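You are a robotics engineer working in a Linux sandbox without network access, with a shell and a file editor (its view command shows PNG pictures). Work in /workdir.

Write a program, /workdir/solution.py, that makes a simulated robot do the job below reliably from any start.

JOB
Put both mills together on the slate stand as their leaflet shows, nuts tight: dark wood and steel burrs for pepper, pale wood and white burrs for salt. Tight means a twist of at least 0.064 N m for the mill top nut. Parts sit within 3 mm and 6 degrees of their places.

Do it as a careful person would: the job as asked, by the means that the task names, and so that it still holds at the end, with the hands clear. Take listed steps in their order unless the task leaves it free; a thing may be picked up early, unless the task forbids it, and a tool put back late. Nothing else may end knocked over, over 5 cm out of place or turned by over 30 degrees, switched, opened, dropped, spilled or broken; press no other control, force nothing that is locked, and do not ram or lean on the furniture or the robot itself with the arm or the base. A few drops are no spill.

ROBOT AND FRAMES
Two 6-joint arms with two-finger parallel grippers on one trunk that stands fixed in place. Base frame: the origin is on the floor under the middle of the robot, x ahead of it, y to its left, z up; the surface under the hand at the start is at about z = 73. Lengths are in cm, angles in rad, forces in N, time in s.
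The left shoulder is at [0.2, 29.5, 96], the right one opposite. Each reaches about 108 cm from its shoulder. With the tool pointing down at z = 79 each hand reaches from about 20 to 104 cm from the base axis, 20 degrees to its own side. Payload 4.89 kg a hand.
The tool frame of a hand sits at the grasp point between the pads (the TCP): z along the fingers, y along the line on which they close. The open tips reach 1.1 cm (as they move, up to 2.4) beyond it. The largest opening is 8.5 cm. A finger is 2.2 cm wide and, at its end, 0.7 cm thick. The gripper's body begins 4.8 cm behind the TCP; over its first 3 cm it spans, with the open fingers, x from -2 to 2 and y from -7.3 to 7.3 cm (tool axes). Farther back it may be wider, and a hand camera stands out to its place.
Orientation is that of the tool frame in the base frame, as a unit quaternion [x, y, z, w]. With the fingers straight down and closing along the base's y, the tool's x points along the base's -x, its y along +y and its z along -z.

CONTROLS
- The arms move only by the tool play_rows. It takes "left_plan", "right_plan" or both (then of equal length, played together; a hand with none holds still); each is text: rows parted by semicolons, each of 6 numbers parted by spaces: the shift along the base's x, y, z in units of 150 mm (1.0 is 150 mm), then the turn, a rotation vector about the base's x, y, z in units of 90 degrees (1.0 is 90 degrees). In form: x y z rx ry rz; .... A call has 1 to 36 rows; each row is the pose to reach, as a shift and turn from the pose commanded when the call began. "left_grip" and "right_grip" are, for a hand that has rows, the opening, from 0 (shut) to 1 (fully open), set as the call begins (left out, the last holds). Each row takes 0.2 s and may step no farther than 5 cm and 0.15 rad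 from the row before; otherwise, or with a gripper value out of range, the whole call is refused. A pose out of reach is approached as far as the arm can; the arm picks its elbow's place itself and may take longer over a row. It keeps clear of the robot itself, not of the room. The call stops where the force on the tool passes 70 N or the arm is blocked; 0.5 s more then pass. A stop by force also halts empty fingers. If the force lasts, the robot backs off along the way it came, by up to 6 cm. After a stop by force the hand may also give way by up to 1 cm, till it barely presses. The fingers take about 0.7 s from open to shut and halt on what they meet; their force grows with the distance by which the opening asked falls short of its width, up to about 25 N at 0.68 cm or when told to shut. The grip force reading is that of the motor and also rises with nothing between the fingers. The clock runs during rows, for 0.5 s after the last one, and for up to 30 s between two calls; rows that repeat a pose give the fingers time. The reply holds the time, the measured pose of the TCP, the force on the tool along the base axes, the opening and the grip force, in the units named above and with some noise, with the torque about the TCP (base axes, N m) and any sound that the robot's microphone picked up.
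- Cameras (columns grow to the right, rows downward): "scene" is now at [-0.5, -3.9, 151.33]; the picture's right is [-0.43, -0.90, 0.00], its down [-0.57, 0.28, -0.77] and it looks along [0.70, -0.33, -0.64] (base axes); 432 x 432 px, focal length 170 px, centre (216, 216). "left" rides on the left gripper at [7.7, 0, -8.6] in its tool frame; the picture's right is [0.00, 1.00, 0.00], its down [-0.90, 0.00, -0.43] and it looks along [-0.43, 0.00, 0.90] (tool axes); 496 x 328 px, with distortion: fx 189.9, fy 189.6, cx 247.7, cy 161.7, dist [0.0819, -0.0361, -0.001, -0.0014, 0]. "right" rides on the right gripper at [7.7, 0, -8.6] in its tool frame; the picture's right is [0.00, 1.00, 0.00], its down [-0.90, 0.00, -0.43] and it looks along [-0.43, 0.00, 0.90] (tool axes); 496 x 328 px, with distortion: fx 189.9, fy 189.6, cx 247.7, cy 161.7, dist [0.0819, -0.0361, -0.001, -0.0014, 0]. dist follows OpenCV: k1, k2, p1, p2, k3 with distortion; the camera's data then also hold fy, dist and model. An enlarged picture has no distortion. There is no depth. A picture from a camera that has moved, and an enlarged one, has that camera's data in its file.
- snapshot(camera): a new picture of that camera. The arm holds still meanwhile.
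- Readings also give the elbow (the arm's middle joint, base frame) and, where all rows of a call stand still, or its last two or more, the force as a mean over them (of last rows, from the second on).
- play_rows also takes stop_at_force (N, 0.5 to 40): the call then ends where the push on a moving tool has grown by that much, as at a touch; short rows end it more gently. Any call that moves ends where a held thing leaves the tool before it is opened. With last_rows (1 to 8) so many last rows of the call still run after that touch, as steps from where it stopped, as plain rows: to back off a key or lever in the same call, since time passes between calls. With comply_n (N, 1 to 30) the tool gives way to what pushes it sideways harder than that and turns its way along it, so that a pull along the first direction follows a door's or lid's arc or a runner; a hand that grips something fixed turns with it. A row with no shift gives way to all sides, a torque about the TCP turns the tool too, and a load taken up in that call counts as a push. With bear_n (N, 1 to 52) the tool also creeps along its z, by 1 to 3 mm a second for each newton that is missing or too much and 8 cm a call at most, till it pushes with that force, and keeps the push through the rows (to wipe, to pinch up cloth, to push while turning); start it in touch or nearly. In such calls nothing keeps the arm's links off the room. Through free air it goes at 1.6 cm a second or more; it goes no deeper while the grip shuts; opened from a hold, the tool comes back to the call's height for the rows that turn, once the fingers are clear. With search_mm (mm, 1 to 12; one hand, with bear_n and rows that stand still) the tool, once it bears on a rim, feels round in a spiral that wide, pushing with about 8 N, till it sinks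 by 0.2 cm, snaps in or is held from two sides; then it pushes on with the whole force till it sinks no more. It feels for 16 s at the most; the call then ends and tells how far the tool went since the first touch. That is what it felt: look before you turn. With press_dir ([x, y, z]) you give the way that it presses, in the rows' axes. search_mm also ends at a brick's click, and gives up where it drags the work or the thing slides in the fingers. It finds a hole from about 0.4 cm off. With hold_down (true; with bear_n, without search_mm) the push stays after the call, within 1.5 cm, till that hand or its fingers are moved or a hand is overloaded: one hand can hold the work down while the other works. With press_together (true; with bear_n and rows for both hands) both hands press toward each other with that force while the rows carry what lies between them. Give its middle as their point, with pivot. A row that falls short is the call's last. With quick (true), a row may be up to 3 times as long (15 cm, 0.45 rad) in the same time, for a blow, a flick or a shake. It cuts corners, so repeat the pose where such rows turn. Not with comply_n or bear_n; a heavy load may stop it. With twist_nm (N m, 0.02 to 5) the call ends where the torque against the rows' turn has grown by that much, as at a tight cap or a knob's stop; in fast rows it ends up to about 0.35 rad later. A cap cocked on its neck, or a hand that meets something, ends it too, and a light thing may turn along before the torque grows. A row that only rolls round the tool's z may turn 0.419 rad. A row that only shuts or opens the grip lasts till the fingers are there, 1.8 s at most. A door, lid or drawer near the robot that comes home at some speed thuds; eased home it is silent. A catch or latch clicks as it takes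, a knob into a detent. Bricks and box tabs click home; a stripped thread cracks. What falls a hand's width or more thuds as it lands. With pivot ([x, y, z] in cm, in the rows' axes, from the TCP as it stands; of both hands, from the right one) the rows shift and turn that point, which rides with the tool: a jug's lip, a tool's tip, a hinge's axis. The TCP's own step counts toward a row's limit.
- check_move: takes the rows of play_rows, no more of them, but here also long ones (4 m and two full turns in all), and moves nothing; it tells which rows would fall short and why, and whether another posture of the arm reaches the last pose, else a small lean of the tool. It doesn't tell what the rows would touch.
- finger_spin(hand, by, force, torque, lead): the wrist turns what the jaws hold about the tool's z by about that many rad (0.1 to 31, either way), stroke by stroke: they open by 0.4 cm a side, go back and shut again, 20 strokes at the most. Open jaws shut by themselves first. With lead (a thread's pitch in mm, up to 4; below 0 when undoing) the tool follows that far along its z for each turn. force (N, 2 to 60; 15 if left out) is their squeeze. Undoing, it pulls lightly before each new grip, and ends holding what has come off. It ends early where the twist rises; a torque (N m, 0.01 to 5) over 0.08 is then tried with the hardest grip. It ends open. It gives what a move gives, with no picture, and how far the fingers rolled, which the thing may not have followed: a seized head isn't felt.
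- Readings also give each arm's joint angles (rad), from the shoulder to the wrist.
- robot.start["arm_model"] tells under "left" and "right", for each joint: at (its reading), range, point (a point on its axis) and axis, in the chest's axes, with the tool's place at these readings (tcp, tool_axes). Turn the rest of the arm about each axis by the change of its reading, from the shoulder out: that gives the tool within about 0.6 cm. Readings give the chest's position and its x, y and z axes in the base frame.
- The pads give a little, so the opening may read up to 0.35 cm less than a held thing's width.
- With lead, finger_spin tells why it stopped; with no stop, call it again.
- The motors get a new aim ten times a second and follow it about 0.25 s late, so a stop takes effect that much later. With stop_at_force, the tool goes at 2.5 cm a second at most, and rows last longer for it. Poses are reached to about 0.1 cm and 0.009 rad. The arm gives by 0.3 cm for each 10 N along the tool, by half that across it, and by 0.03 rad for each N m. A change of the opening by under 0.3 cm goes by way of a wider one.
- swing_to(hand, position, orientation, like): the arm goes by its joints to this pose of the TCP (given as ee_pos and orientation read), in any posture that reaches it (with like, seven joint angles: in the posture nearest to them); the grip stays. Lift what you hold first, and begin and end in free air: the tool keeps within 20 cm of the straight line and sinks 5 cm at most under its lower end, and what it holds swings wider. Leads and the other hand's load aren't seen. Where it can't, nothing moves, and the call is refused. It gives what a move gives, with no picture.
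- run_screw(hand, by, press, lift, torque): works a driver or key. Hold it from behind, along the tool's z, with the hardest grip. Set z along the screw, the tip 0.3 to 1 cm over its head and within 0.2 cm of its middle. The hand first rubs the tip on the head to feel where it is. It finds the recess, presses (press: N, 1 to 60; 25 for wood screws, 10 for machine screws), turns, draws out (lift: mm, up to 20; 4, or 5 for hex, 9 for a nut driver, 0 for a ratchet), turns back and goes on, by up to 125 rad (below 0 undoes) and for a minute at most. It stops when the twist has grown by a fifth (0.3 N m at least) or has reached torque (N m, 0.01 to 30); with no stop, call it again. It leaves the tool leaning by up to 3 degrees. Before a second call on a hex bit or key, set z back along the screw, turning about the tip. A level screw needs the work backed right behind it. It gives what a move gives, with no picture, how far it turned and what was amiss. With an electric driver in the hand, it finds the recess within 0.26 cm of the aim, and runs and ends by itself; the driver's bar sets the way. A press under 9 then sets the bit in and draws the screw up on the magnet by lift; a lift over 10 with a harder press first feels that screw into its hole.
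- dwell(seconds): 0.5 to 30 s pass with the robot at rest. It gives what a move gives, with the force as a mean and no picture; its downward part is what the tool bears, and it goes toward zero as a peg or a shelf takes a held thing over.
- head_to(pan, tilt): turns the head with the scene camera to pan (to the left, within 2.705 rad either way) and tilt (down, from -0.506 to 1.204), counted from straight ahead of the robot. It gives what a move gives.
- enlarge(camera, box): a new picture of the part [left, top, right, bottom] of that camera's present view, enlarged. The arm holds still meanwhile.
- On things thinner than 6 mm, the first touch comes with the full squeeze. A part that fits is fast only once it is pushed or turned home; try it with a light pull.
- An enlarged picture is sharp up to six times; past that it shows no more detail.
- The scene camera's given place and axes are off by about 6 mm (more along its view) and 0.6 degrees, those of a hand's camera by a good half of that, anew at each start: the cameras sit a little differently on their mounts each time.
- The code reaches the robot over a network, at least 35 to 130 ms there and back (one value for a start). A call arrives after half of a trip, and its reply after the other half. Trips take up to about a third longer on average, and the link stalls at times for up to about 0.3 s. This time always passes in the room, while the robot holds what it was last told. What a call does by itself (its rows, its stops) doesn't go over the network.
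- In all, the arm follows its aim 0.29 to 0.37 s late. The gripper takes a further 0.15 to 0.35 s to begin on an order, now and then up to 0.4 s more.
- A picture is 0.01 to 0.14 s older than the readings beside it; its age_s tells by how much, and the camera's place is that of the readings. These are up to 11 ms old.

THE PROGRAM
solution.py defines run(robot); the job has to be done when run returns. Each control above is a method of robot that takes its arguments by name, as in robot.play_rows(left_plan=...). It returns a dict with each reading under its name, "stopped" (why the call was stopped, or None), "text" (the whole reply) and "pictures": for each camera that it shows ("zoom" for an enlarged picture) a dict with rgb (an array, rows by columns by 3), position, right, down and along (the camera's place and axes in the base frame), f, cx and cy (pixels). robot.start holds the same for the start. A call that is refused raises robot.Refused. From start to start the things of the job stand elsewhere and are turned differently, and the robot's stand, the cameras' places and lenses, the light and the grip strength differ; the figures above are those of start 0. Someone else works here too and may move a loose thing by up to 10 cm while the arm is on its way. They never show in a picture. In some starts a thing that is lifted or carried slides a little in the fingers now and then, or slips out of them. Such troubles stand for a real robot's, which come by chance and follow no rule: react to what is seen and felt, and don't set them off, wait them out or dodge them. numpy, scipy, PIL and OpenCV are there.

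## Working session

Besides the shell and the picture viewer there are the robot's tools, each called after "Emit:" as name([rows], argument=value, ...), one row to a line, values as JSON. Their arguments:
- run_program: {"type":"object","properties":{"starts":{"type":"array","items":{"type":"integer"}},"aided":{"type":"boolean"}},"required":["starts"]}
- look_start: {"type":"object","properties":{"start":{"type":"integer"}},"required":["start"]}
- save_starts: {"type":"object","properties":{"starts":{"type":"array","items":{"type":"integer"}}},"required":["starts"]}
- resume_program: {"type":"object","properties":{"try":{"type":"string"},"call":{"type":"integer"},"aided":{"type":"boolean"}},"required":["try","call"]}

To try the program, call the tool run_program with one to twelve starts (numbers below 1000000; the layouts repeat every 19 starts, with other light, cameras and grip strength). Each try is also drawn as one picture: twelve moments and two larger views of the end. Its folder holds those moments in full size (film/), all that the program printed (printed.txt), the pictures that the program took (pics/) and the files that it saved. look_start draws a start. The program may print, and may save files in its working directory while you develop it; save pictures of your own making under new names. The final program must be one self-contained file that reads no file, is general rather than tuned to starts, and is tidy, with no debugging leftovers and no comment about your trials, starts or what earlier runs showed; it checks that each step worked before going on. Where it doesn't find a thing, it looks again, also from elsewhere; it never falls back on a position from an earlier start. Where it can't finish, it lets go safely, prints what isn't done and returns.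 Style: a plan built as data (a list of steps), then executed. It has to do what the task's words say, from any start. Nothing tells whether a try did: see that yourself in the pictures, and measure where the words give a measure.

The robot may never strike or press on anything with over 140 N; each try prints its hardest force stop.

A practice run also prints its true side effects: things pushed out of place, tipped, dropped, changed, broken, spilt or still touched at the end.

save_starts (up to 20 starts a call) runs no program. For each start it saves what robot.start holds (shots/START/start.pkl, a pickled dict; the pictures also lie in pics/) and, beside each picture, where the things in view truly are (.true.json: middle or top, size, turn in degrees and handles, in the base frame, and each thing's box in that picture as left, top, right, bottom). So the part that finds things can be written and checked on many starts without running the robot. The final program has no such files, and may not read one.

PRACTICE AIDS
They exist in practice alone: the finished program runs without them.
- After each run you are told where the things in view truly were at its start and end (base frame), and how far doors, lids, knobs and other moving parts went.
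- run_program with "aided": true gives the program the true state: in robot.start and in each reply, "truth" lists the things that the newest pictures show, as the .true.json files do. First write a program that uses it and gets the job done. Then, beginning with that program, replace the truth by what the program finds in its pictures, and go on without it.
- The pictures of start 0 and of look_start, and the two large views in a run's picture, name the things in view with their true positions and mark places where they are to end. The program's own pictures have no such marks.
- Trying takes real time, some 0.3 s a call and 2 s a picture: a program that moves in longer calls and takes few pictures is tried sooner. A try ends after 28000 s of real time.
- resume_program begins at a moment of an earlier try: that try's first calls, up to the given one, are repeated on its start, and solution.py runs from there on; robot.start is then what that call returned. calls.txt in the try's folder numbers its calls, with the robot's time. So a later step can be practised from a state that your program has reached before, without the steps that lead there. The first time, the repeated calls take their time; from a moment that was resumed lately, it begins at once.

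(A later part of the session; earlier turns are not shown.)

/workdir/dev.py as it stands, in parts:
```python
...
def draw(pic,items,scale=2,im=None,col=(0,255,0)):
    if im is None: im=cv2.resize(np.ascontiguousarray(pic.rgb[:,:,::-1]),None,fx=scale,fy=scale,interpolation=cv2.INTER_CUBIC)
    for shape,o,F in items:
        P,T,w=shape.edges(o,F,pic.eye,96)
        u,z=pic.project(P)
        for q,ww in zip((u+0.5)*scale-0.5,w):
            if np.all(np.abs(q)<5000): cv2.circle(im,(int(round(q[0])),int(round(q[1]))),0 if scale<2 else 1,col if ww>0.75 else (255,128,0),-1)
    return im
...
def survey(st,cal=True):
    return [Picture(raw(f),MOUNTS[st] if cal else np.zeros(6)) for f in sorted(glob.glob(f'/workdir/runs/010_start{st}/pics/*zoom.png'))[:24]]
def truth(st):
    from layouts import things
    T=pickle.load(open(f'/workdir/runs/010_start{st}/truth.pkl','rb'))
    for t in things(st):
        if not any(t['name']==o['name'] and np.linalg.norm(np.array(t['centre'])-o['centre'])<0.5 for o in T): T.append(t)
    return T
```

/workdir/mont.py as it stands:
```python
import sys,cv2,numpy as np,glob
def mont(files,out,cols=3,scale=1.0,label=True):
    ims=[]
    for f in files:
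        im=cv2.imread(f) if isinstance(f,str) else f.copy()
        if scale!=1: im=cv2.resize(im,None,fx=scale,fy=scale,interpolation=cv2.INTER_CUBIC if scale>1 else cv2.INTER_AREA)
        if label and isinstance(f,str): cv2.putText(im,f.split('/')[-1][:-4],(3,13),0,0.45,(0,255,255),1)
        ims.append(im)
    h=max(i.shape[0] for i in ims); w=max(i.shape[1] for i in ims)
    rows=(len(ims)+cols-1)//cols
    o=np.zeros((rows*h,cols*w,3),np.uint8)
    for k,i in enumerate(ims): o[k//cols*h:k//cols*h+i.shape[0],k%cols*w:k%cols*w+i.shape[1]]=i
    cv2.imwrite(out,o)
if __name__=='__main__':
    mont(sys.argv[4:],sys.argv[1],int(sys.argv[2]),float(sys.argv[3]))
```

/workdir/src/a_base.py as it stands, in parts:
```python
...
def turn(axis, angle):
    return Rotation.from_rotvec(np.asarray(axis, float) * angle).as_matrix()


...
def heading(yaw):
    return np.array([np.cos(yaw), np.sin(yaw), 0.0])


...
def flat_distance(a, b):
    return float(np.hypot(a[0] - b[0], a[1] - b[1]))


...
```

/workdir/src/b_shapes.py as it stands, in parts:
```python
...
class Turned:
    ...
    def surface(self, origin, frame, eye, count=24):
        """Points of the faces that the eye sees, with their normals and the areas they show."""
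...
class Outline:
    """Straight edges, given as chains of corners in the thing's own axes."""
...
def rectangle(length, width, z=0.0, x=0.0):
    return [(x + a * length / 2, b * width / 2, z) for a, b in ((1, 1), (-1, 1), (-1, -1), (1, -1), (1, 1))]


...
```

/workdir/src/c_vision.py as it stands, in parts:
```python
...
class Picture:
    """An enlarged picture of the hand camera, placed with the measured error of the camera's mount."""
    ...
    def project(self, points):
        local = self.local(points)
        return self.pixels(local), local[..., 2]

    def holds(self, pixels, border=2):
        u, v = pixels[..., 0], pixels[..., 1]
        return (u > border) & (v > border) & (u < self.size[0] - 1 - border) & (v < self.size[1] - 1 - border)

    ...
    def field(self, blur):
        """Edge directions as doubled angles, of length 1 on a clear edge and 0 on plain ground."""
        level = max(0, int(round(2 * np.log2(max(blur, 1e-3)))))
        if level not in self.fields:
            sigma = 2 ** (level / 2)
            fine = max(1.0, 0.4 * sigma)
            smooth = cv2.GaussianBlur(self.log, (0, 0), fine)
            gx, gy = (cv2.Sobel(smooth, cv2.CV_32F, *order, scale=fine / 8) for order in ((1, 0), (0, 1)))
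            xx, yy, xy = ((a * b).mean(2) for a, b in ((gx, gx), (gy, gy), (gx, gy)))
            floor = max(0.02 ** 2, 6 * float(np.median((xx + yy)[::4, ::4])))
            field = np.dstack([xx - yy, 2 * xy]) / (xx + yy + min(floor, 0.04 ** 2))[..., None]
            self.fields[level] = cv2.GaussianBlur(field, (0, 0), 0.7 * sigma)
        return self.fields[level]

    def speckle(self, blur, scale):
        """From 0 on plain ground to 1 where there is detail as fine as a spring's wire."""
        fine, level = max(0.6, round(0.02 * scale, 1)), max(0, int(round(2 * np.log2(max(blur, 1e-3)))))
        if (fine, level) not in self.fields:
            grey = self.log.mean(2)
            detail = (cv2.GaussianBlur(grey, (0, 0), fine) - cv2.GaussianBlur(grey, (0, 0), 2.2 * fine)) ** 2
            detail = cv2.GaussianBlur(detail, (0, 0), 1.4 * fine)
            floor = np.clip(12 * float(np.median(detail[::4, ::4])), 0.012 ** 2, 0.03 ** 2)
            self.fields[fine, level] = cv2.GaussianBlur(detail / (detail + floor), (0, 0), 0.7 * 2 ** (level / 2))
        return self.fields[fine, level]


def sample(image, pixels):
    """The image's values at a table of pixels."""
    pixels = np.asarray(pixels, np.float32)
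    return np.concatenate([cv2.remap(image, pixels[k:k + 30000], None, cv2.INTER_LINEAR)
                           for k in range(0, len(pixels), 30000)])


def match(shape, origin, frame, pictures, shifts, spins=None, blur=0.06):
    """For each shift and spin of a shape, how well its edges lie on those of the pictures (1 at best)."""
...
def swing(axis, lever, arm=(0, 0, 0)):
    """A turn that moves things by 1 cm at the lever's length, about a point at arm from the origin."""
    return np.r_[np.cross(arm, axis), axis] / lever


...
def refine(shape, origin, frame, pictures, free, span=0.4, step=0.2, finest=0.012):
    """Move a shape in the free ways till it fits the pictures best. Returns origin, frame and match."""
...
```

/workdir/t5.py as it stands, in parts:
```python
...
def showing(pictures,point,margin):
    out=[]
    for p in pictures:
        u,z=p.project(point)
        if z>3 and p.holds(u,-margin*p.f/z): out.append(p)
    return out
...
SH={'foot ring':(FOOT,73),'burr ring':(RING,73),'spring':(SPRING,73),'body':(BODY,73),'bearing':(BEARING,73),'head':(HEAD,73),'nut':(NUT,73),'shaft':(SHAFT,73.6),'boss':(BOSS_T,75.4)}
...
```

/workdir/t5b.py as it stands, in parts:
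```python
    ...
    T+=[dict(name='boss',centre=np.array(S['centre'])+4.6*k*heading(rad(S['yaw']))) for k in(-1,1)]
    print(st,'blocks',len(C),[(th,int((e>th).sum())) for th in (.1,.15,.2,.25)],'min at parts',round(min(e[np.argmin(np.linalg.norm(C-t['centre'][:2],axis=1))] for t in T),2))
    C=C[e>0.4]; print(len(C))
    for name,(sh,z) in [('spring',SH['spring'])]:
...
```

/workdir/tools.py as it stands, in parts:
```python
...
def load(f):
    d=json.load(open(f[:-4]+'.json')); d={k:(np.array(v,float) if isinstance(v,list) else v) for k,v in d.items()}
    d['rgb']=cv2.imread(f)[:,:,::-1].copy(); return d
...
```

View /tmp/m.png

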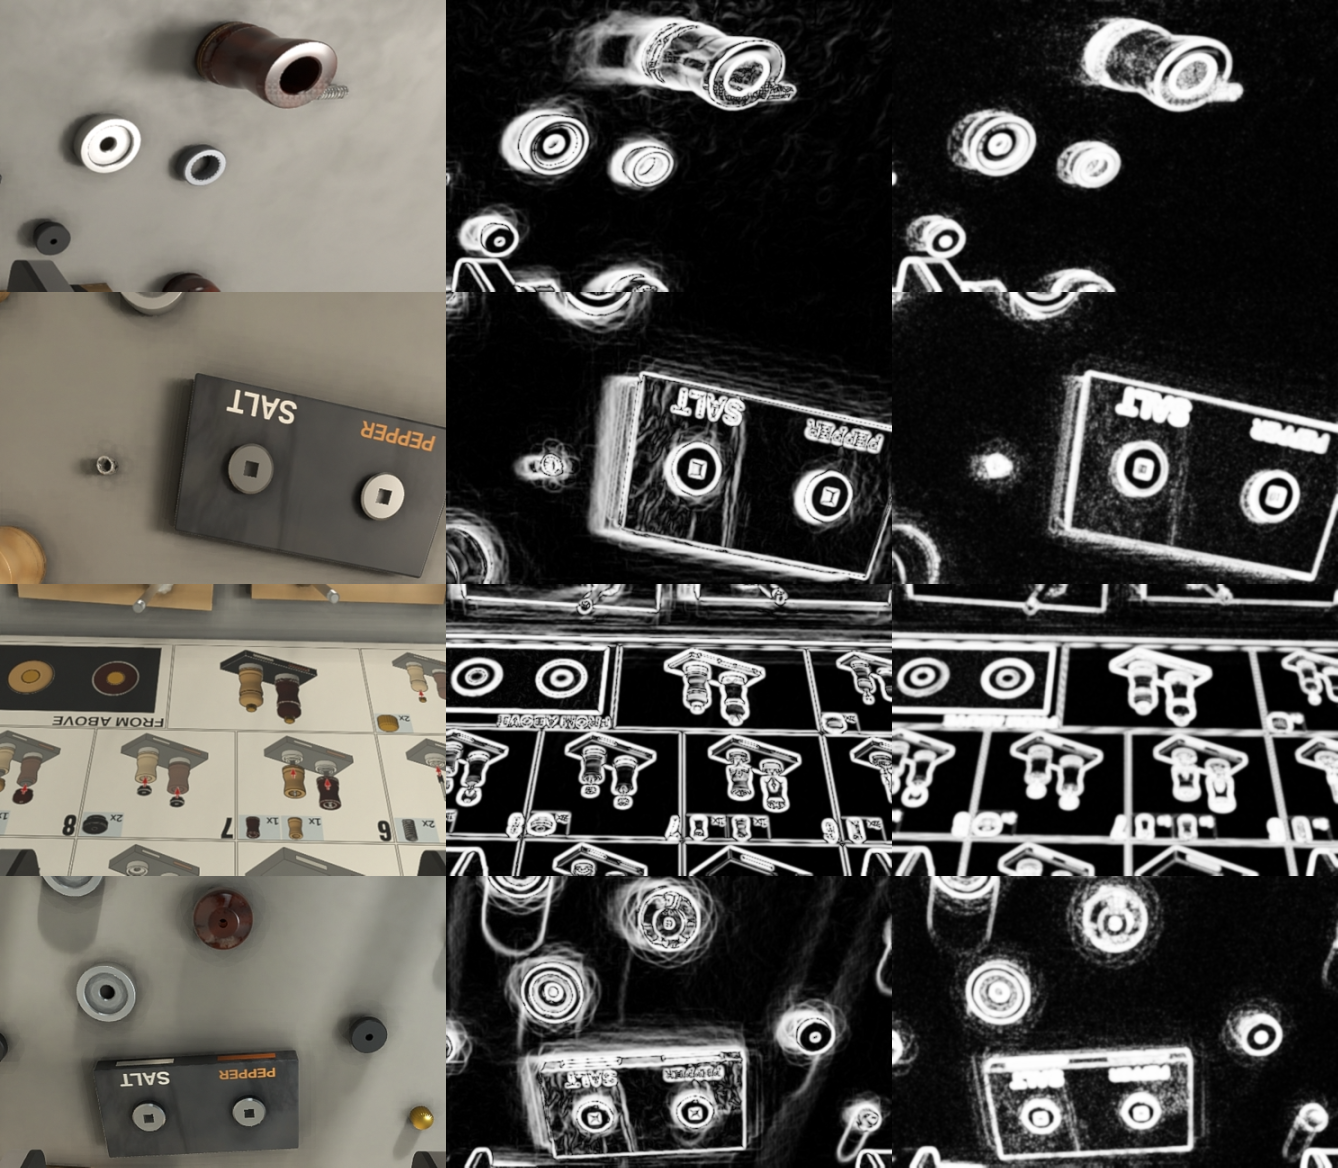

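```bash
cd /workdir && cat > t8.py <<'EOF'
from dev import *
from t5 import showing,SH
import dev
def mk(fl,sub,wide,pool):
    def field(self, blur):
        level = max(0, int(round(2 * np.log2(max(blur, 1e-3)))))
        if level not in self.fields:
            sigma = 2 ** (level / 2)
            fine = max(1.0, 0.4 * sigma)
            smooth = cv2.GaussianBlur(self.log, (0, 0), fine)
            gx, gy = (cv2.Sobel(smooth, cv2.CV_32F, *order, scale=fine / 8) for order in ((1, 0), (0, 1)))
            xx, yy, xy = ((a * b).mean(2) for a, b in ((gx, gx), (gy, gy), (gx, gy)))
            E=np.sqrt(xx+yy); A=cv2.GaussianBlur(E,(0,0),wide*fine)
            ridge=np.clip(E-sub*A,0,None); ridge=ridge/(ridge+fl+pool*A)
            field = np.dstack([xx - yy, 2 * xy]) * (ridge/(xx+yy+1e-9))[...,None]
            self.fields[level] = cv2.GaussianBlur(field, (0, 0), 0.7 * sigma)
        return self.fields[level]
    return field
V={'orig':Picture.field,'a':mk(.01,1,3,.1),'b':mk(.02,.8,3,.2),'c':mk(.006,1,2,.05),'d':mk(.03,0.5,4,.3)}
kinds=['foot ring','burr ring','body','bearing','head','nut']
for vn in sys.argv[1:]:
    Picture.field=V[vn]; true={k:[] for k in kinds}; marg={k:[] for k in kinds}; err={k:[] for k in kinds}
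    for st in (0,1,3,6,7,10):
        ps=survey(st)
        for t in truth(st):
            k=[k for k in kinds if k in t['name']]
            if not k: continue
            k=k[0]; o0=np.r_[t['centre'][:2],73.]; s={}
            pp=showing(ps,o0+UP,-1)
            if not pp: continue
            for m in kinds:
                if m=='body' and k!='body': continue
                o,_,s[m]=refine(SH[m][0],o0,np.eye(3),pp,FLAT,0.3 if m==k else 0.9,0.15,0.015 if m==k else 0.06)
                if m==k: ob=o
            true[k].append(s[k]); marg[k].append(s[k]-max(v for m,v in s.items() if m!=k))
            for p in pp: err[k].append(flat_distance(refine(SH[k][0],ob,np.eye(3),[p],FLAT,0.3,0.15,0.015)[0],o0))
    print(vn); [print('  ',k.ljust(10),'true min/med',np.round([min(true[k]),np.median(true[k])],2),'margin',np.round([min(marg[k]),np.median(marg[k])],2),'err med/90',np.round(np.percentile(err[k],[50,90]),3)) for k in kinds]
EOF
export OMP_NUM_THREADS=1 OPENBLAS_NUM_THREADS=1; python t8.py orig a b > /tmp/a.txt & python t8.py c d > /tmp/b.txt; wait; cat /tmp/a.txt /tmp/b.txt
```

```text
orig
   foot ring  true min/med [0.82 0.88] margin [0.12 0.23] err med/90 [0.077 0.149]
   burr ring  true min/med [0.74 0.85] margin [0.08 0.15] err med/90 [0.08  0.139]
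   body       true min/med [0.71 0.76] margin [0.25 0.42] err med/90 [0.094 0.16 ]
   bearing    true min/med [0.77 0.81] margin [0.23 0.3 ] err med/90 [0.077 0.142]
   head       true min/med [0.72 0.79] margin [0.31 0.37] err med/90 [0.071 0.123]
   nut        true min/med [0.82 0.87] margin [0.27 0.49] err med/90 [0.102 0.126]
a
   foot ring  true min/med [0.52 0.6 ] margin [0.11 0.23] err med/90 [0.063 0.151]
   burr ring  true min/med [0.41 0.51] margin [0.05 0.18] err med/90 [0.077 0.131]
   body       true min/med [0.4  0.46] margin [0.18 0.29] err med/90 [0.084 0.146]
   bearing    true min/med [0.46 0.53] margin [0.22 0.28] err med/90 [0.077 0.134]
   head       true min/med [0.43 0.47] margin [0.26 0.3 ] err med/90 [0.068 0.134]
   nut        true min/med [0.39 0.49] margin [0.22 0.36] err med/90 [0.084 0.131]
b
   foot ring  true min/med [0.49 0.56] margin [0.1 0.2] err med/90 [0.063 0.154]
   burr ring  true min/med [0.4  0.49] margin [0.06 0.16] err med/90 [0.077 0.129]
   body       true min/med [0.37 0.42] margin [0.17 0.26] err med/90 [0.094 0.146]
   bearing    true min/med [0.44 0.5 ] margin [0.2  0.26] err med/90 [0.077 0.134]
   head       true min/med [0.39 0.45] margin [0.23 0.27] err med/90 [0.068 0.134]
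   nut        true min/med [0.39 0.48] margin [0.2  0.34] err med/90 [0.089 0.131]
c
   foot ring  true min/med [0.53 0.61] margin [0.13 0.23] err med/90 [0.063 0.151]
   burr ring  true min/med [0.44 0.53] margin [0.08 0.19] err med/90 [0.068 0.129]
   body       true min/med [0.41 0.47] margin [0.19 0.3 ] err med/90 [0.089 0.153]
   bearing    true min/med [0.47 0.54] margin [0.22 0.29] err med/90 [0.077 0.133]
   head       true min/med [0.43 0.48] margin [0.26 0.31] err med/90 [0.068 0.129]
   nut        true min/med [0.41 0.51] margin [0.23 0.37] err med/90 [0.082 0.131]
d
   foot ring  true min/med [0.51 0.57] margin [0.09 0.19] err med/90 [0.063 0.148]
   burr ring  true min/med [0.43 0.52] margin [0.07 0.14] err med/90 [0.077 0.129]
   body       true min/med [0.4  0.44] margin [0.17 0.27] err med/90 [0.089 0.153]
   bearing    true min/med [0.47 0.52] margin [0.19 0.27] err med/90 [0.077 0.134]
   head       true min/med [0.42 0.49] margin [0.23 0.27] err med/90 [0.068 0.134]
   nut        true min/med [0.44 0.52] margin [0.19 0.35] err med/90 [0.089 0.126]
```

```bash
cd /workdir && python - <<'EOF'
s=open('src/c_vision.py').read()
a=s.index("            floor = max(0.02 ** 2"); b=s.index("            self.fields[level] =")
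s=s[:a]+'''            steep = np.sqrt(xx + yy)
            around = cv2.GaussianBlur(steep, (0, 0), 2 * fine)
            ridge = (steep - around).clip(0)
            ridge /= ridge + 0.006 + 0.05 * around
            field = np.dstack([xx - yy, 2 * xy]) * (ridge / (xx + yy + 1e-9))[..., None]
'''+s[b:]
s=s.replace("floor = np.clip(12 * float(np.median(detail[::4, ::4])), 0.012 ** 2, 0.03 ** 2)","floor = np.clip(12 * float(np.median(detail[::4, ::4])), 0.028 ** 2, 0.04 ** 2)")
s+='''
def showing(pictures, point, margin=0.0):
    """The pictures that show a point, or come within margin of it."""
    places = ((picture, *picture.project(point)) for picture in pictures)
    return [picture for picture, pixel, depth in places if depth > 4 and picture.holds(pixel, -margin * picture.f / depth)]


def tones(picture, points, middle, clear):
    """Brightness, redness and yellowness of points, as logarithms against the table round about."""
    around = np.array([np.r_[middle[:2], TABLE] + (clear + out) * heading(a)
                       for a in np.linspace(0, 2 * np.pi, 24, endpoint=False) for out in (1, 2, 3.5, 5)])
    values = []
    for these in (points, around):
        pixels = picture.project(these)[0]
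        red, green, blue = sample(picture.log, pixels[None])[0].T
        values.append(np.where(picture.holds(pixels)[:, None], np.c_[green, red - green, green - blue], np.nan))
    if np.isnan(values[1]).all():
        return values[0] * np.nan
    return values[0] - np.nanmedian(values[1], 0)

'''
open('src/c_vision.py','w').write(s)
EOF
cat > t9.py <<'EOF'
from dev import *
from t5 import SH
import collections
R=collections.defaultdict(list)
for st in range(12):
    ps=survey(st)
    for t in truth(st):
        k=[k for k in SH if k in t['name']]
        if not k or t['tilt']: continue
        sh,z=SH[k[0]]; o=np.r_[t['centre'][:2],z]; V=[];W=[];per=[]
        for p in showing(ps,o+UP,-1):
            P,N,A=sh.surface(o,np.eye(3),p.eye)
            if k[0]=='shaft': m=(P[:,2]>74.7)&(P[:,2]<75.6); P,N,A=P[m],N[m],A[m]
            v=tones(p,P,o,sh.radius); ok=~np.isnan(v[:,0]); V.append(v[ok]); W.append(A[ok]); per.append(np.average(v[ok,0],weights=A[ok]))
        if not V: continue
        V=np.concatenate(V); W=np.concatenate(W)
        q=np.quantile(V,[.25,.5,.75],axis=0,weights=W,method='inverted_cdf')
        R[t['name']].append(np.r_[q.T.ravel(),min(per)])
print('bright q25,50,75 | red q25,50,75 | yellow q25,50,75 | min mean bright')
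for n,v in sorted(R.items()):
    v=np.array(v); print(n.ljust(20),' '.join(f'{a:5.2f}..{b:5.2f}' for a,b in zip(v.min(0),v.max(0))))
EOF
python t9.py; export OMP_NUM_THREADS=1 OPENBLAS_NUM_THREADS=1; sed -i 's/C=C\[e>0.4\]/C=C[e>0.12]/; s/(.1,.15,.2,.25)/(.06,.1,.15)/' t5b.py; python t5b.py 0 1 2 3 4 5 > /tmp/a.txt & python t5b.py 6 7 8 9 10 11 > /tmp/b.txt; wait; cat /tmp/a.txt /tmp/b.txt | sed 's/blocks.*parts//' | paste - - - -
```

```text
bright q25,50,75 | red q25,50,75 | yellow q25,50,75 | min mean bright
burr spring          -0.44.. 0.02 -0.28.. 0.19 -0.09.. 0.39 -0.05.. 0.00 -0.04.. 0.01 -0.02.. 0.02 -0.06..-0.00 -0.03.. 0.01 -0.02.. 0.03 -0.71.. 0.01
ceramic burr ring    -0.02.. 0.20  0.21.. 0.46  0.47.. 0.55 -0.01.. 0.01 -0.00.. 0.01  0.00.. 0.01 -0.02.. 0.00 -0.01.. 0.01 -0.00.. 0.02  0.11.. 0.31
ceramic burr shaft   -0.06.. 0.30  0.20.. 0.46  0.32.. 0.56 -0.09..-0.01 -0.07.. 0.01 -0.05.. 0.04 -0.13.. 0.00 -0.10.. 0.02 -0.07.. 0.05 -0.02.. 0.38
foot ring            -0.27.. 0.27 -0.02.. 0.36  0.13.. 0.47 -0.04..-0.01 -0.03.. 0.00 -0.02.. 0.01 -0.07..-0.00 -0.06.. 0.01 -0.03.. 0.01 -0.10.. 0.07
mill top nut         -0.60..-0.33 -0.41..-0.02 -0.22.. 0.06  0.11.. 0.20  0.20.. 0.23  0.22.. 0.24  0.32.. 0.60  0.67.. 0.80  0.82.. 0.87 -0.42..-0.17
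pepper mill body     -1.37..-1.00 -1.17..-0.78 -0.97..-0.58  0.10.. 0.22  0.15.. 0.31  0.24.. 0.44  0.01.. 0.03  0.03.. 0.05  0.05.. 0.09 -1.20..-0.89
pepper mill head     -1.28..-0.89 -1.08..-0.79 -0.82..-0.45  0.10.. 0.21  0.22.. 0.31  0.31.. 0.39  0.01.. 0.04  0.03.. 0.08  0.06.. 0.10 -1.06..-0.82
salt mill body       -0.21..-0.09 -0.08.. 0.08  0.08.. 0.17  0.16.. 0.18  0.18.. 0.20  0.21.. 0.23  0.26.. 0.29  0.28.. 0.31  0.32.. 0.34 -0.14..-0.04
salt mill head       -0.16.. 0.02  0.06.. 0.14  0.15.. 0.21  0.14.. 0.17  0.16.. 0.18  0.19.. 0.20  0.24.. 0.27  0.27.. 0.29  0.30.. 0.32 -0.13.. 0.09
steel burr ring      -1.03..-0.42 -0.38..-0.07 -0.16.. 0.15 -0.08..-0.03 -0.07..-0.03 -0.04..-0.01 -0.10..-0.06 -0.09..-0.05 -0.05..-0.03 -0.50..-0.36
steel burr shaft     -0.69..-0.46 -0.59..-0.34 -0.51..-0.26 -0.07.. 0.05 -0.04.. 0.10 -0.01.. 0.13 -0.14.. 0.05 -0.10.. 0.12 -0.05.. 0.18 -0.68..-0.42
top bearing          -0.94..-0.69 -0.88..-0.65 -0.86..-0.31 -0.05..-0.01 -0.04..-0.00 -0.02.. 0.00 -0.07..-0.02 -0.05..-0.01 -0.04.. 0.00 -1.00..-0.68
0  0.2	207	   spring     true ['#0 0.50/0.60 d0.05', '#2 0.33/0.39 d0.44'] false ['0.33/0.46 mill body 15', '0.33/0.40 urr shaft 7']	  time 11
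1  0.22	191	   spring     true ['#1 0.37/0.53 d0.16', '#2 0.34/0.47 d0.11'] false ['0.41/0.55 foot ring 0', '0.32/0.36 urr shaft 7']	  time 11
2  0.23	202	   spring     true ['#0 0.59/0.65 d0.16', '#1 0.56/0.72 d0.05'] false ['0.31/0.44 foot ring 0', '0.29/0.43 foot ring 0']	  time 11
3  0.22	196	   spring     true ['#0 0.59/0.74 d0.11', '#1 0.53/0.60 d0.11'] false ['0.31/0.46 mill body 18', '0.35/0.42 mill head 2']	  time 10
4  0.21	190	   spring     true ['#0 0.55/0.64 d0.06', '#1 0.52/0.67 d0.12'] false ['0.32/0.46 foot ring 0', '0.33/0.40 p bearing 1']	  time 10
5  0.21	224	   spring     true ['#0 0.49/0.53 d0.06', '#1 0.47/0.57 d0.03'] false ['0.31/0.45 p bearing 0', '0.33/0.41 rr spring 24']	  time 11
6  0.25	194	   spring     true ['#0 0.52/0.63 d0.01', '#1 0.47/0.57 d0.14'] false ['0.37/0.43 urr shaft 7', '0.31/0.42 burr ring 1']	  time 14
7  0.22	210	   spring     true ['#0 0.51/0.59 d0.23'] false ['0.45/0.57 urr shaft 28', '0.35/0.54 foot ring 0']	  time 10
8  0.21	194	   spring     true ['#0 0.53/0.68 d0.07', '#1 0.44/0.53 d0.10'] false ['0.41/0.47 l top nut 1', '0.38/0.46 urr shaft 22']	  time 11
9  0.21	186	   spring     true ['#0 0.54/0.71 d0.09', '#1 0.53/0.65 d0.14'] false ['0.36/0.51 foot ring 0', '0.34/0.41 l top nut 1']	  time 9
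10  0.22	215	   spring     true ['#0 0.51/0.59 d0.08', '#1 0.48/0.66 d0.06'] false ['0.32/0.46 foot ring 0', '0.31/0.45 urr shaft 27']	  time 12
11  0.22	220	   spring     true ['#0 0.48/0.56 d0.10', '#1 0.40/0.52 d0.17'] false ['0.33/0.43 foot ring 0', '0.34/0.40 boss 5']	  time 11
```

```bash
cd /workdir && cat >> src/c_vision.py <<'EOF'

PLAN_STEP = 0.3
PLAN = np.stack(np.meshgrid(np.arange(15, 120, PLAN_STEP), np.arange(-90, 42, PLAN_STEP), indexing="ij"), -1)
BRIGHT, YELLOW = np.float32([0.33, 0.34, 0.33]), np.float32([1.0, 0.0, -1.0])


def plan_slopes(pictures, height, colour):
    """A map of a level plane: along x and y, how steeply a mix of colours rises there."""
    points = np.dstack([PLAN, np.full(PLAN.shape[:2], height)])
    total, count = np.zeros(PLAN.shape, np.float32), np.zeros(PLAN.shape[:2], np.float32)
    for picture in pictures:
        pixels, depth = picture.project(points)
        inside = picture.holds(pixels, 7) & (depth > 4)
        plan = sample(cv2.GaussianBlur(picture.log @ colour, (0, 0), 2.5), pixels.clip(-9, 9999))
        total += np.tanh(np.dstack(np.gradient(plan)) / 0.07) * inside[..., None]
        count += inside
    return total / np.maximum(count, 1)[..., None]


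def plan_search(outline, slopes, yaws, count=3, where=None):
    """The best places (x, y, yaw, match) for a level outline along whose right side the colour is higher."""
    best, best_yaw = np.full(PLAN.shape[:2], -1, np.float32), np.zeros(PLAN.shape[:2])
    half = int(np.abs(np.hypot(*outline.points[:, :2].T)).max() / PLAN_STEP) + 2
    for yaw in yaws:
        frame = turn(UP, yaw)
        cells = np.round((outline.points @ frame.T)[:, :2] / PLAN_STEP).astype(int) + half
        kernel = np.zeros((2 * half + 1, 2 * half + 1, 2), np.float32)
        np.add.at(kernel, tuple(cells.T), np.cross(outline.along @ frame.T, UP)[:, :2])
        score = sum(cv2.filter2D(slopes[..., k], -1, kernel[..., k], borderType=cv2.BORDER_CONSTANT) for k in (0, 1))
        score /= np.linalg.norm(outline.along, axis=1).sum()
        best_yaw[score > best] = yaw
        best = np.maximum(best, score)
    if where is not None:
        best[~where] = -1
    found = []
    for _ in range(count):
        cell = np.unravel_index(np.argmax(best), best.shape)
        found.append((*PLAN[cell], best_yaw[cell], float(best[cell])))
        best[np.linalg.norm(PLAN - PLAN[cell], axis=2) < 3] = -1
    return found

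EOF
cat > t10.py <<'EOF'
from dev import *
out={}
for st in map(int,sys.argv[1:]):
    ps=survey(st); t0=time.time(); T=truth(st)
    sl=plan_slopes(ps,73,BRIGHT)
    wall=plan_search(Outline([(-28,0,0),(28,0,0)]),sl,rad(np.arange(-4,4.1,1)),1,PLAN[...,1]<-45)
    leaf=plan_search(Outline([(0,-21.3,0),(0,21.3,0)],[(0,27,0),(0,21.6,0)],[(0,-21.6,0),(0,-27,0)]),sl,rad(np.arange(-12,12.1,1)),2)
    stand=plan_search(Outline(rectangle(18.4,9.6)),plan_slopes(ps,75.4,BRIGHT),rad(np.arange(0,180,3)),2)
    hold=plan_search(Outline(rectangle(12.5,3.3)),-plan_slopes(ps,74.6,YELLOW),rad(np.arange(0,180,4)),3)
    f=lambda L:' '.join(f'({x:.1f},{y:.1f},{np.degrees(a):.0f},{s:.2f})' for x,y,a,s in L)
    print(st,'W',f(wall),'L',f(leaf),'S',f(stand),[t['centre'][:2] for t in T if 'stand' in t['name']][0],'H',f(hold),round(time.time()-t0))
    pickle.dump((wall,leaf,stand,hold),open(f'/tmp/furn{st}.pkl','wb'))
EOF
export OMP_NUM_THREADS=1 OPENBLAS_NUM_THREADS=1; python t10.py 0 1 2 3 4 5 > /tmp/a.txt & python t10.py 6 7 8 9 10 11 > /tmp/b.txt; wait; cat /tmp/a.txt /tmp/b.txt
```

```text
0 W (59.4,-60.6,0,0.95) L (82.8,-18.9,0,0.77) (82.8,-15.6,0,0.67) S (66.3,-23.7,84,0.63) (84.6,-36.0,90,0.58) [66.5, -23.3] H (84.3,-49.8,116,0.58) (78.0,-36.3,88,0.55) (77.7,-33.3,88,0.51) 8
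1 W (59.4,-60.9,0,0.96) L (83.4,-25.2,-3,0.81) (83.1,-28.2,-3,0.68) S (65.4,-23.4,90,0.59) (77.1,-31.8,87,0.54) [65.9, -22.9] H (76.5,-30.6,88,0.60) (76.8,-33.6,92,0.55) (75.6,-14.1,88,0.48) 7
2 W (60.0,-65.7,0,0.95) L (87.3,-22.2,3,0.83) (87.0,-19.2,3,0.70) S (70.5,-26.1,84,0.53) (92.4,-37.2,93,0.46) [70.8, -25.5] H (81.6,-38.4,88,0.55) (81.3,-35.4,84,0.52) (81.9,-20.1,88,0.49) 7
3 W (71.1,-70.2,0,0.89) L (86.7,-28.8,-3,0.80) (87.0,-25.8,-3,0.69) S (80.4,-36.3,87,0.59) (80.4,-40.2,87,0.58) [68.1, -32.3] H (78.6,-43.2,88,0.52) (68.4,-60.9,120,0.48) (78.9,-40.2,92,0.48) 7
4 W (61.5,-60.9,0,0.88) L (92.1,-18.3,-2,0.80) (91.8,-21.6,-1,0.70) S (72.6,-24.6,87,0.52) (42.3,-54.6,177,0.46) [72.8, -24.0] H (53.1,-55.5,104,0.53) (86.7,-32.4,92,0.52) (87.0,-15.0,88,0.47) 7
5 W (60.0,-60.9,0,0.96) L (78.3,-23.1,0,0.79) (78.6,-20.1,0,0.67) S (56.4,-21.6,90,0.61) (83.7,-38.1,90,0.46) [56.9, -21.1] H (71.1,-29.4,96,0.54) (71.4,-32.4,96,0.53) (71.1,-15.6,96,0.48) 7
6 W (60.9,-60.6,0,0.95) L (83.1,-27.6,-2,0.79) (83.1,-30.9,-1,0.68) S (65.7,-23.1,84,0.55) (84.6,-43.2,90,0.49) [66.2, -22.8] H (77.7,-31.2,88,0.55) (78.0,-34.2,92,0.53) (77.7,-14.1,88,0.49) 8
7 W (59.1,-65.7,0,0.90) L (78.3,-35.1,3,0.82) (78.0,-32.1,3,0.68) S (73.2,-40.5,93,0.52) (58.2,-24.9,84,0.49) [56.4, -25.7] H (73.5,-42.9,92,0.51) (65.4,-25.2,88,0.49) (73.5,-39.6,92,0.48) 7
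8 W (58.2,-65.7,0,0.95) L (82.8,-37.2,3,0.81) (82.5,-34.2,3,0.72) S (64.5,-28.5,90,0.58) (77.1,-36.0,93,0.56) [64.5, -28.0] H (76.5,-38.4,88,0.55) (76.2,-35.4,88,0.51) (47.7,-51.9,104,0.47) 7
9 W (67.5,-75.3,0,0.89) L (84.0,-32.1,1,0.81) (84.0,-28.8,0,0.69) S (52.8,-31.5,3,0.59) (78.0,-24.6,90,0.53) [52.6, -31.0] H (55.2,-69.3,108,0.77) (76.2,-49.5,92,0.52) (54.3,-66.3,108,0.48) 7
10 W (59.1,-65.7,0,0.90) L (76.2,-29.1,-1,0.80) (76.2,-21.9,0,0.68) S (60.3,-29.4,102,0.56) (71.1,-15.3,90,0.50) [60.8, -28.7] H (71.1,-39.3,88,0.50) (71.1,-21.6,88,0.46) (71.4,-36.3,88,0.46) 7
11 W (60.0,-65.7,0,0.90) L (76.5,-27.6,-2,0.78) (76.5,-24.3,-2,0.72) S (46.8,-25.2,3,0.68) (71.4,-20.1,87,0.45) [47.1, -24.6] H (71.7,-38.1,88,0.56) (71.7,-20.1,92,0.51) (72.0,-35.1,92,0.50) 6
```

```bash
cd /workdir && cat > t11.py <<'EOF'
from dev import *
from scipy.optimize import minimize
ims=[]
ZS=np.zeros((1,3))
TURN=FLAT+[swing(UP,8)]
for st in (0,2,5,9):
    ps=survey(st); T=truth(st)
    S=[t for t in T if 'stand' in t['name']][0]; o=np.r_[S['centre'][:2],73]; F=turn(UP,rad(S['yaw'])); pp=showing(ps,o,10)
    mk=lambda x:Outline(rectangle(x[0],x[1],x[2]))
    x=[18.4,9.6,2.4]
    for it in range(2):
        o,F,s=refine(mk(x),o,F,pp,TURN,0.3,0.15)
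        x=minimize(lambda x:-match(mk(x),o,F,pp,ZS,None,0.1 if it==0 else .05)[0],x,method='Nelder-Mead',options=dict(initial_simplex=np.array(x)+np.r_[ZS,np.eye(3)*.15],xatol=.01)).x
    print(st,'stand',x,o-S['centre'],s)
    for t in T:
        if 'shaft' in t['name']:
            o,_,s=refine(SHAFT,np.r_[t['centre'][:2],73.6],np.eye(3),showing(ps,np.array(t['centre']),7),FLAT,0.3,0.15); sh=o.copy(); o[2]=73
            pp=showing(ps,o,10)
            mk=lambda x:Outline(rectangle(x[0],x[1],x[2],x[3]))
            best=max(((match(mk([12.5,3.3,1.6,d]),o,turn(UP,rad(t['yaw'])),pp,ZS,None,.2)[0],d) for d in (-3.25,3.25)))
            x=[12.5,3.3,1.6,best[1]]; F=turn(UP,rad(t['yaw']))
            for it in range(3):
                o,F,s=refine(mk(x),o,F,pp,[swing(UP,8)],0.3,0.15)
                x=minimize(lambda x:-match(mk(x),o,F,pp,ZS,None,(.2,.1,.05)[it])[0],x,method='Nelder-Mead',options=dict(initial_simplex=np.array(x)+np.r_[np.zeros((1,4)),np.eye(4)*.2],xatol=.01)).x
            print('   holder',x,round(s,2),round(np.degrees(np.arctan2(F[1,0],F[0,0]))-t['yaw'],1))
            if st==0: ims.append(draw(ps[10],[(mk(x),o,F),(SHAFT,sh,np.eye(3))],2))
    wall,leaf,_,_=pickle.load(open(f'/tmp/furn{st}.pkl','rb')); l=leaf[0]
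    o=np.array([l[0],l[1],73.]);F=turn(UP,l[2])
    mk=lambda x:Outline([(14,-x[0]/2,x[1]+14*x[2]),(0,-x[0]/2,x[1]),(0,x[0]/2,x[1]),(14,x[0]/2,x[1]+14*x[2])])
    x=[42.6,.5,1.33]; pp=showing(ps,o,25)
    for it in range(4):
        o,F,s=refine(mk(x),o,F,pp,FLAT+[swing(UP,20)],0.6,0.15)
        x=minimize(lambda x:-match(mk(x),o,F,pp,ZS,None,(.4,.2,.1,.05)[it])[0],x,method='Nelder-Mead',options=dict(initial_simplex=np.array(x)+np.r_[ZS,np.diag([.3,.3,.05])],xatol=.01)).x
    print('   leaflet',x,o-[l[0],l[1],73],s)
    if st==0: ims+=[draw(ps[k],[(mk(x),o,F)],2) for k in (9,22)]
mont(ims[1:],'/tmp/m.png',2,0.75)
EOF
python t11.py
```

```text
0 stand [18.505  9.544  2.334] [-0.038 -0.056 -1.6  ] 0.4628207939032885
   holder [13.345  3.988  1.614 -2.68 ] 0.58 0.0
   holder [9.511 4.014 1.387 0.743] 0.53 0.4
   leaflet [42.041  0.577  1.741] [-0.15 -0.    0.  ] 0.7118193724546281
2 stand [18.329  9.617  2.285] [-0.113 -0.075 -1.6  ] 0.4345721567188013
   holder [ 9.888  3.998  1.571 -0.994] 0.56 0.1
   holder [12.728  3.977  1.622  2.282] 0.55 -0.1
   leaflet [41.995  0.548  1.762] [-0.319 -0.056  0.   ] 0.7152057545613585
5 stand [18.051  9.431  2.535] [-0.038 -0.038 -1.6  ] 0.5107686524858728
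   holder [13.197  3.966  1.627 -3.222] 0.48 -0.1
   holder [11.892  3.985  1.603  5.007] 0.56 0.1
   leaflet [41.984  0.648  1.737] [-0.075  0.131  0.   ] 0.7419295250786073
9 stand [18.343  9.516  2.304] [-0.075  0.094 -1.6  ] 0.5254649416083321
   holder [12.519  4.034  1.479 -2.264] 0.56 0.5
   holder [11.34   2.641  4.009  3.759] 0.33 0.9
   leaflet [41.919  0.601  1.741] [-0.281  0.225  0.   ] 0.7575267109429094
```

View /tmp/m.png

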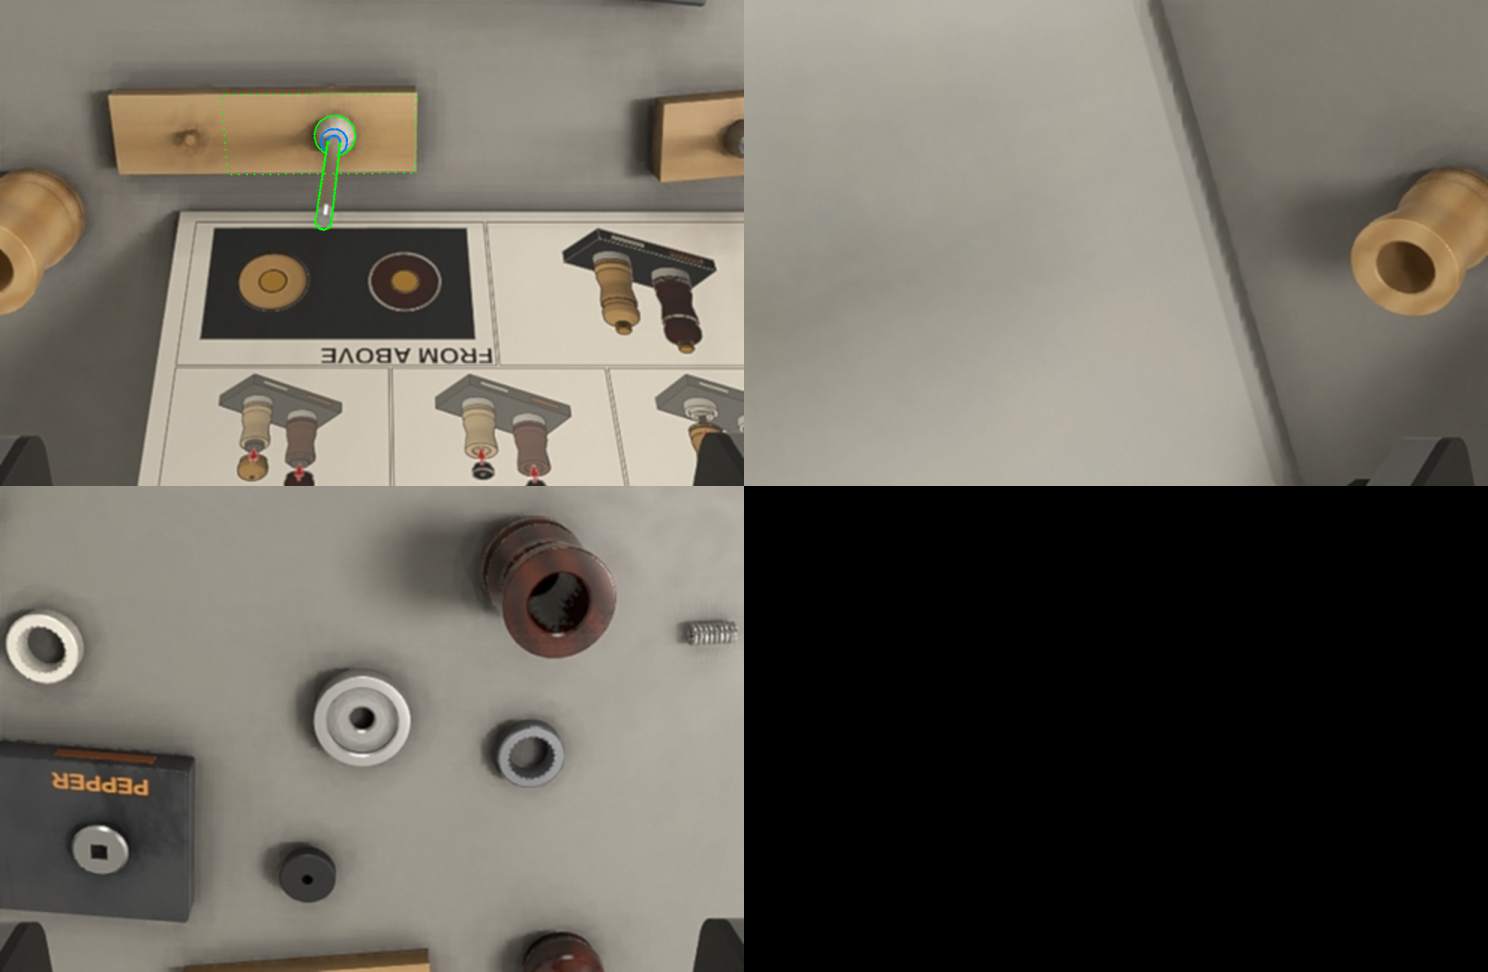

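```bash
cd /workdir && sed -n '/^NUT/,$p' runs/008_start2/printed.txt | cut -c1-420 | grep -v -E '^(left|chest|head|right_(ft|mom|elb|grip)|right joints|pictures)' | head -50; grep -n finger_spin runs/008_start2/calls.txt | cut -c1-200
```

```text
NUT
at right [ 48.85 -15.9   75.77] [ 0.002 -0.002 -0.006] w 3.58 f [0.  0.5 0.1] m [ 0.   -0.03  0.01] gf 0.1 None t 342.9
gripped right [ 48.85 -15.9   75.77] [ 0.002 -0.002 -0.006] w 1.96 f [0.5 0.1 0.4] m [0.   0.01 0.02] gf 25.0 None t 344.9
lifted right [ 48.78 -15.91 102.03] [ 0.002 -0.002 -0.006] w 1.96 f [ 0.8 -0.7 -0.8] m [-0.02  0.01  0.01] gf 25.0 None t 349.4
over right [ 71.25 -20.92  92.16] [-0.004  0.002 -0.108] w 1.96 f [ 0.6  0.7 -0.5] m [ 0.   -0.02  0.01] gf 25.0 None t 360.1
 low right [ 71.2  -20.84  91.4 ] [-0.004  0.    -0.108] w 1.96 f [-0.6  0.4  0.3] m [ 0.   -0.02 -0.04] gf 25.1 stopped in row 13 (right hand): the force on the tool changed by as much as was asked; the commanded pose now lies on the row's line, as far along as the tool got t 363.5
t: 363.5
t: 431.6
right_ee_pos: [71.32, -20.93, 91.24]
right_orientation: [0.956, 0.294, -0.002, -0.002]
right_mean force: [0.06, 0.05, 0.12]
right_width: 3.03
right_joint angles: [0.115, 0.545, 0.0, 1.47, 2.011, 1.567, 2.658]
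fingers rolled: 18.151
strokes: 7
t: 495.6
right_ee_pos: [71.3, -20.95, 91.09]
right_orientation: [0.956, 0.293, -0.001, -0.005]
right_mean force: [-0.17, 0.06, 0.0]
right_width: 2.92
right_joint angles: [0.112, 0.545, 0.0, 1.477, 2.018, 1.56, 2.656]
fingers rolled: 15.708
strokes: 6
t: 532.3
right_ee_pos: [71.36, -21.02, 91.1]
right_orientation: [-0.227, 0.974, 0.006, -0.003]
right_mean force: [0.08, 0.12, -0.12]
right_width: 2.98
right_joint angles: [0.11, 0.548, 0.0, 1.47, 2.009, 1.56, -0.347]
fingers rolled: 4.067
strokes: 4
stopped: the twist at the wrist rose to the torque asked for
released right [ 71.36 -21.02  91.1 ] [0.0121 0.0061 0.4579] w 3.21 f [ 1.1 -0.9 -0.1] m [ 0.02 -0.03  0.01] gf 0.1 None t 534.1
[('foot ring', [71.2, -20.9, 76.2], 0, 178.0), ('steel burr shaft', [71.3, -20.9, 82.2], 0, -104.0), ('steel burr ring', [71.3, -20.9, 77.1], 0, 48.0), ('burr spring', [71.2, -21.0, 78.8], 0, 101.0), ('pepper mill body', [71.3, -20.9, 80.8], 0, 34.0), ('pepper mill head', [71.3, -21.0, 86.3], 0, 42.0), ('mill top nut', [71.3, -20.9, 88.8], 0, -24.0)]
211:211 431.6 s finger_spin
213:213 495.6 s finger_spin
215:215 532.3 s finger_spin
```

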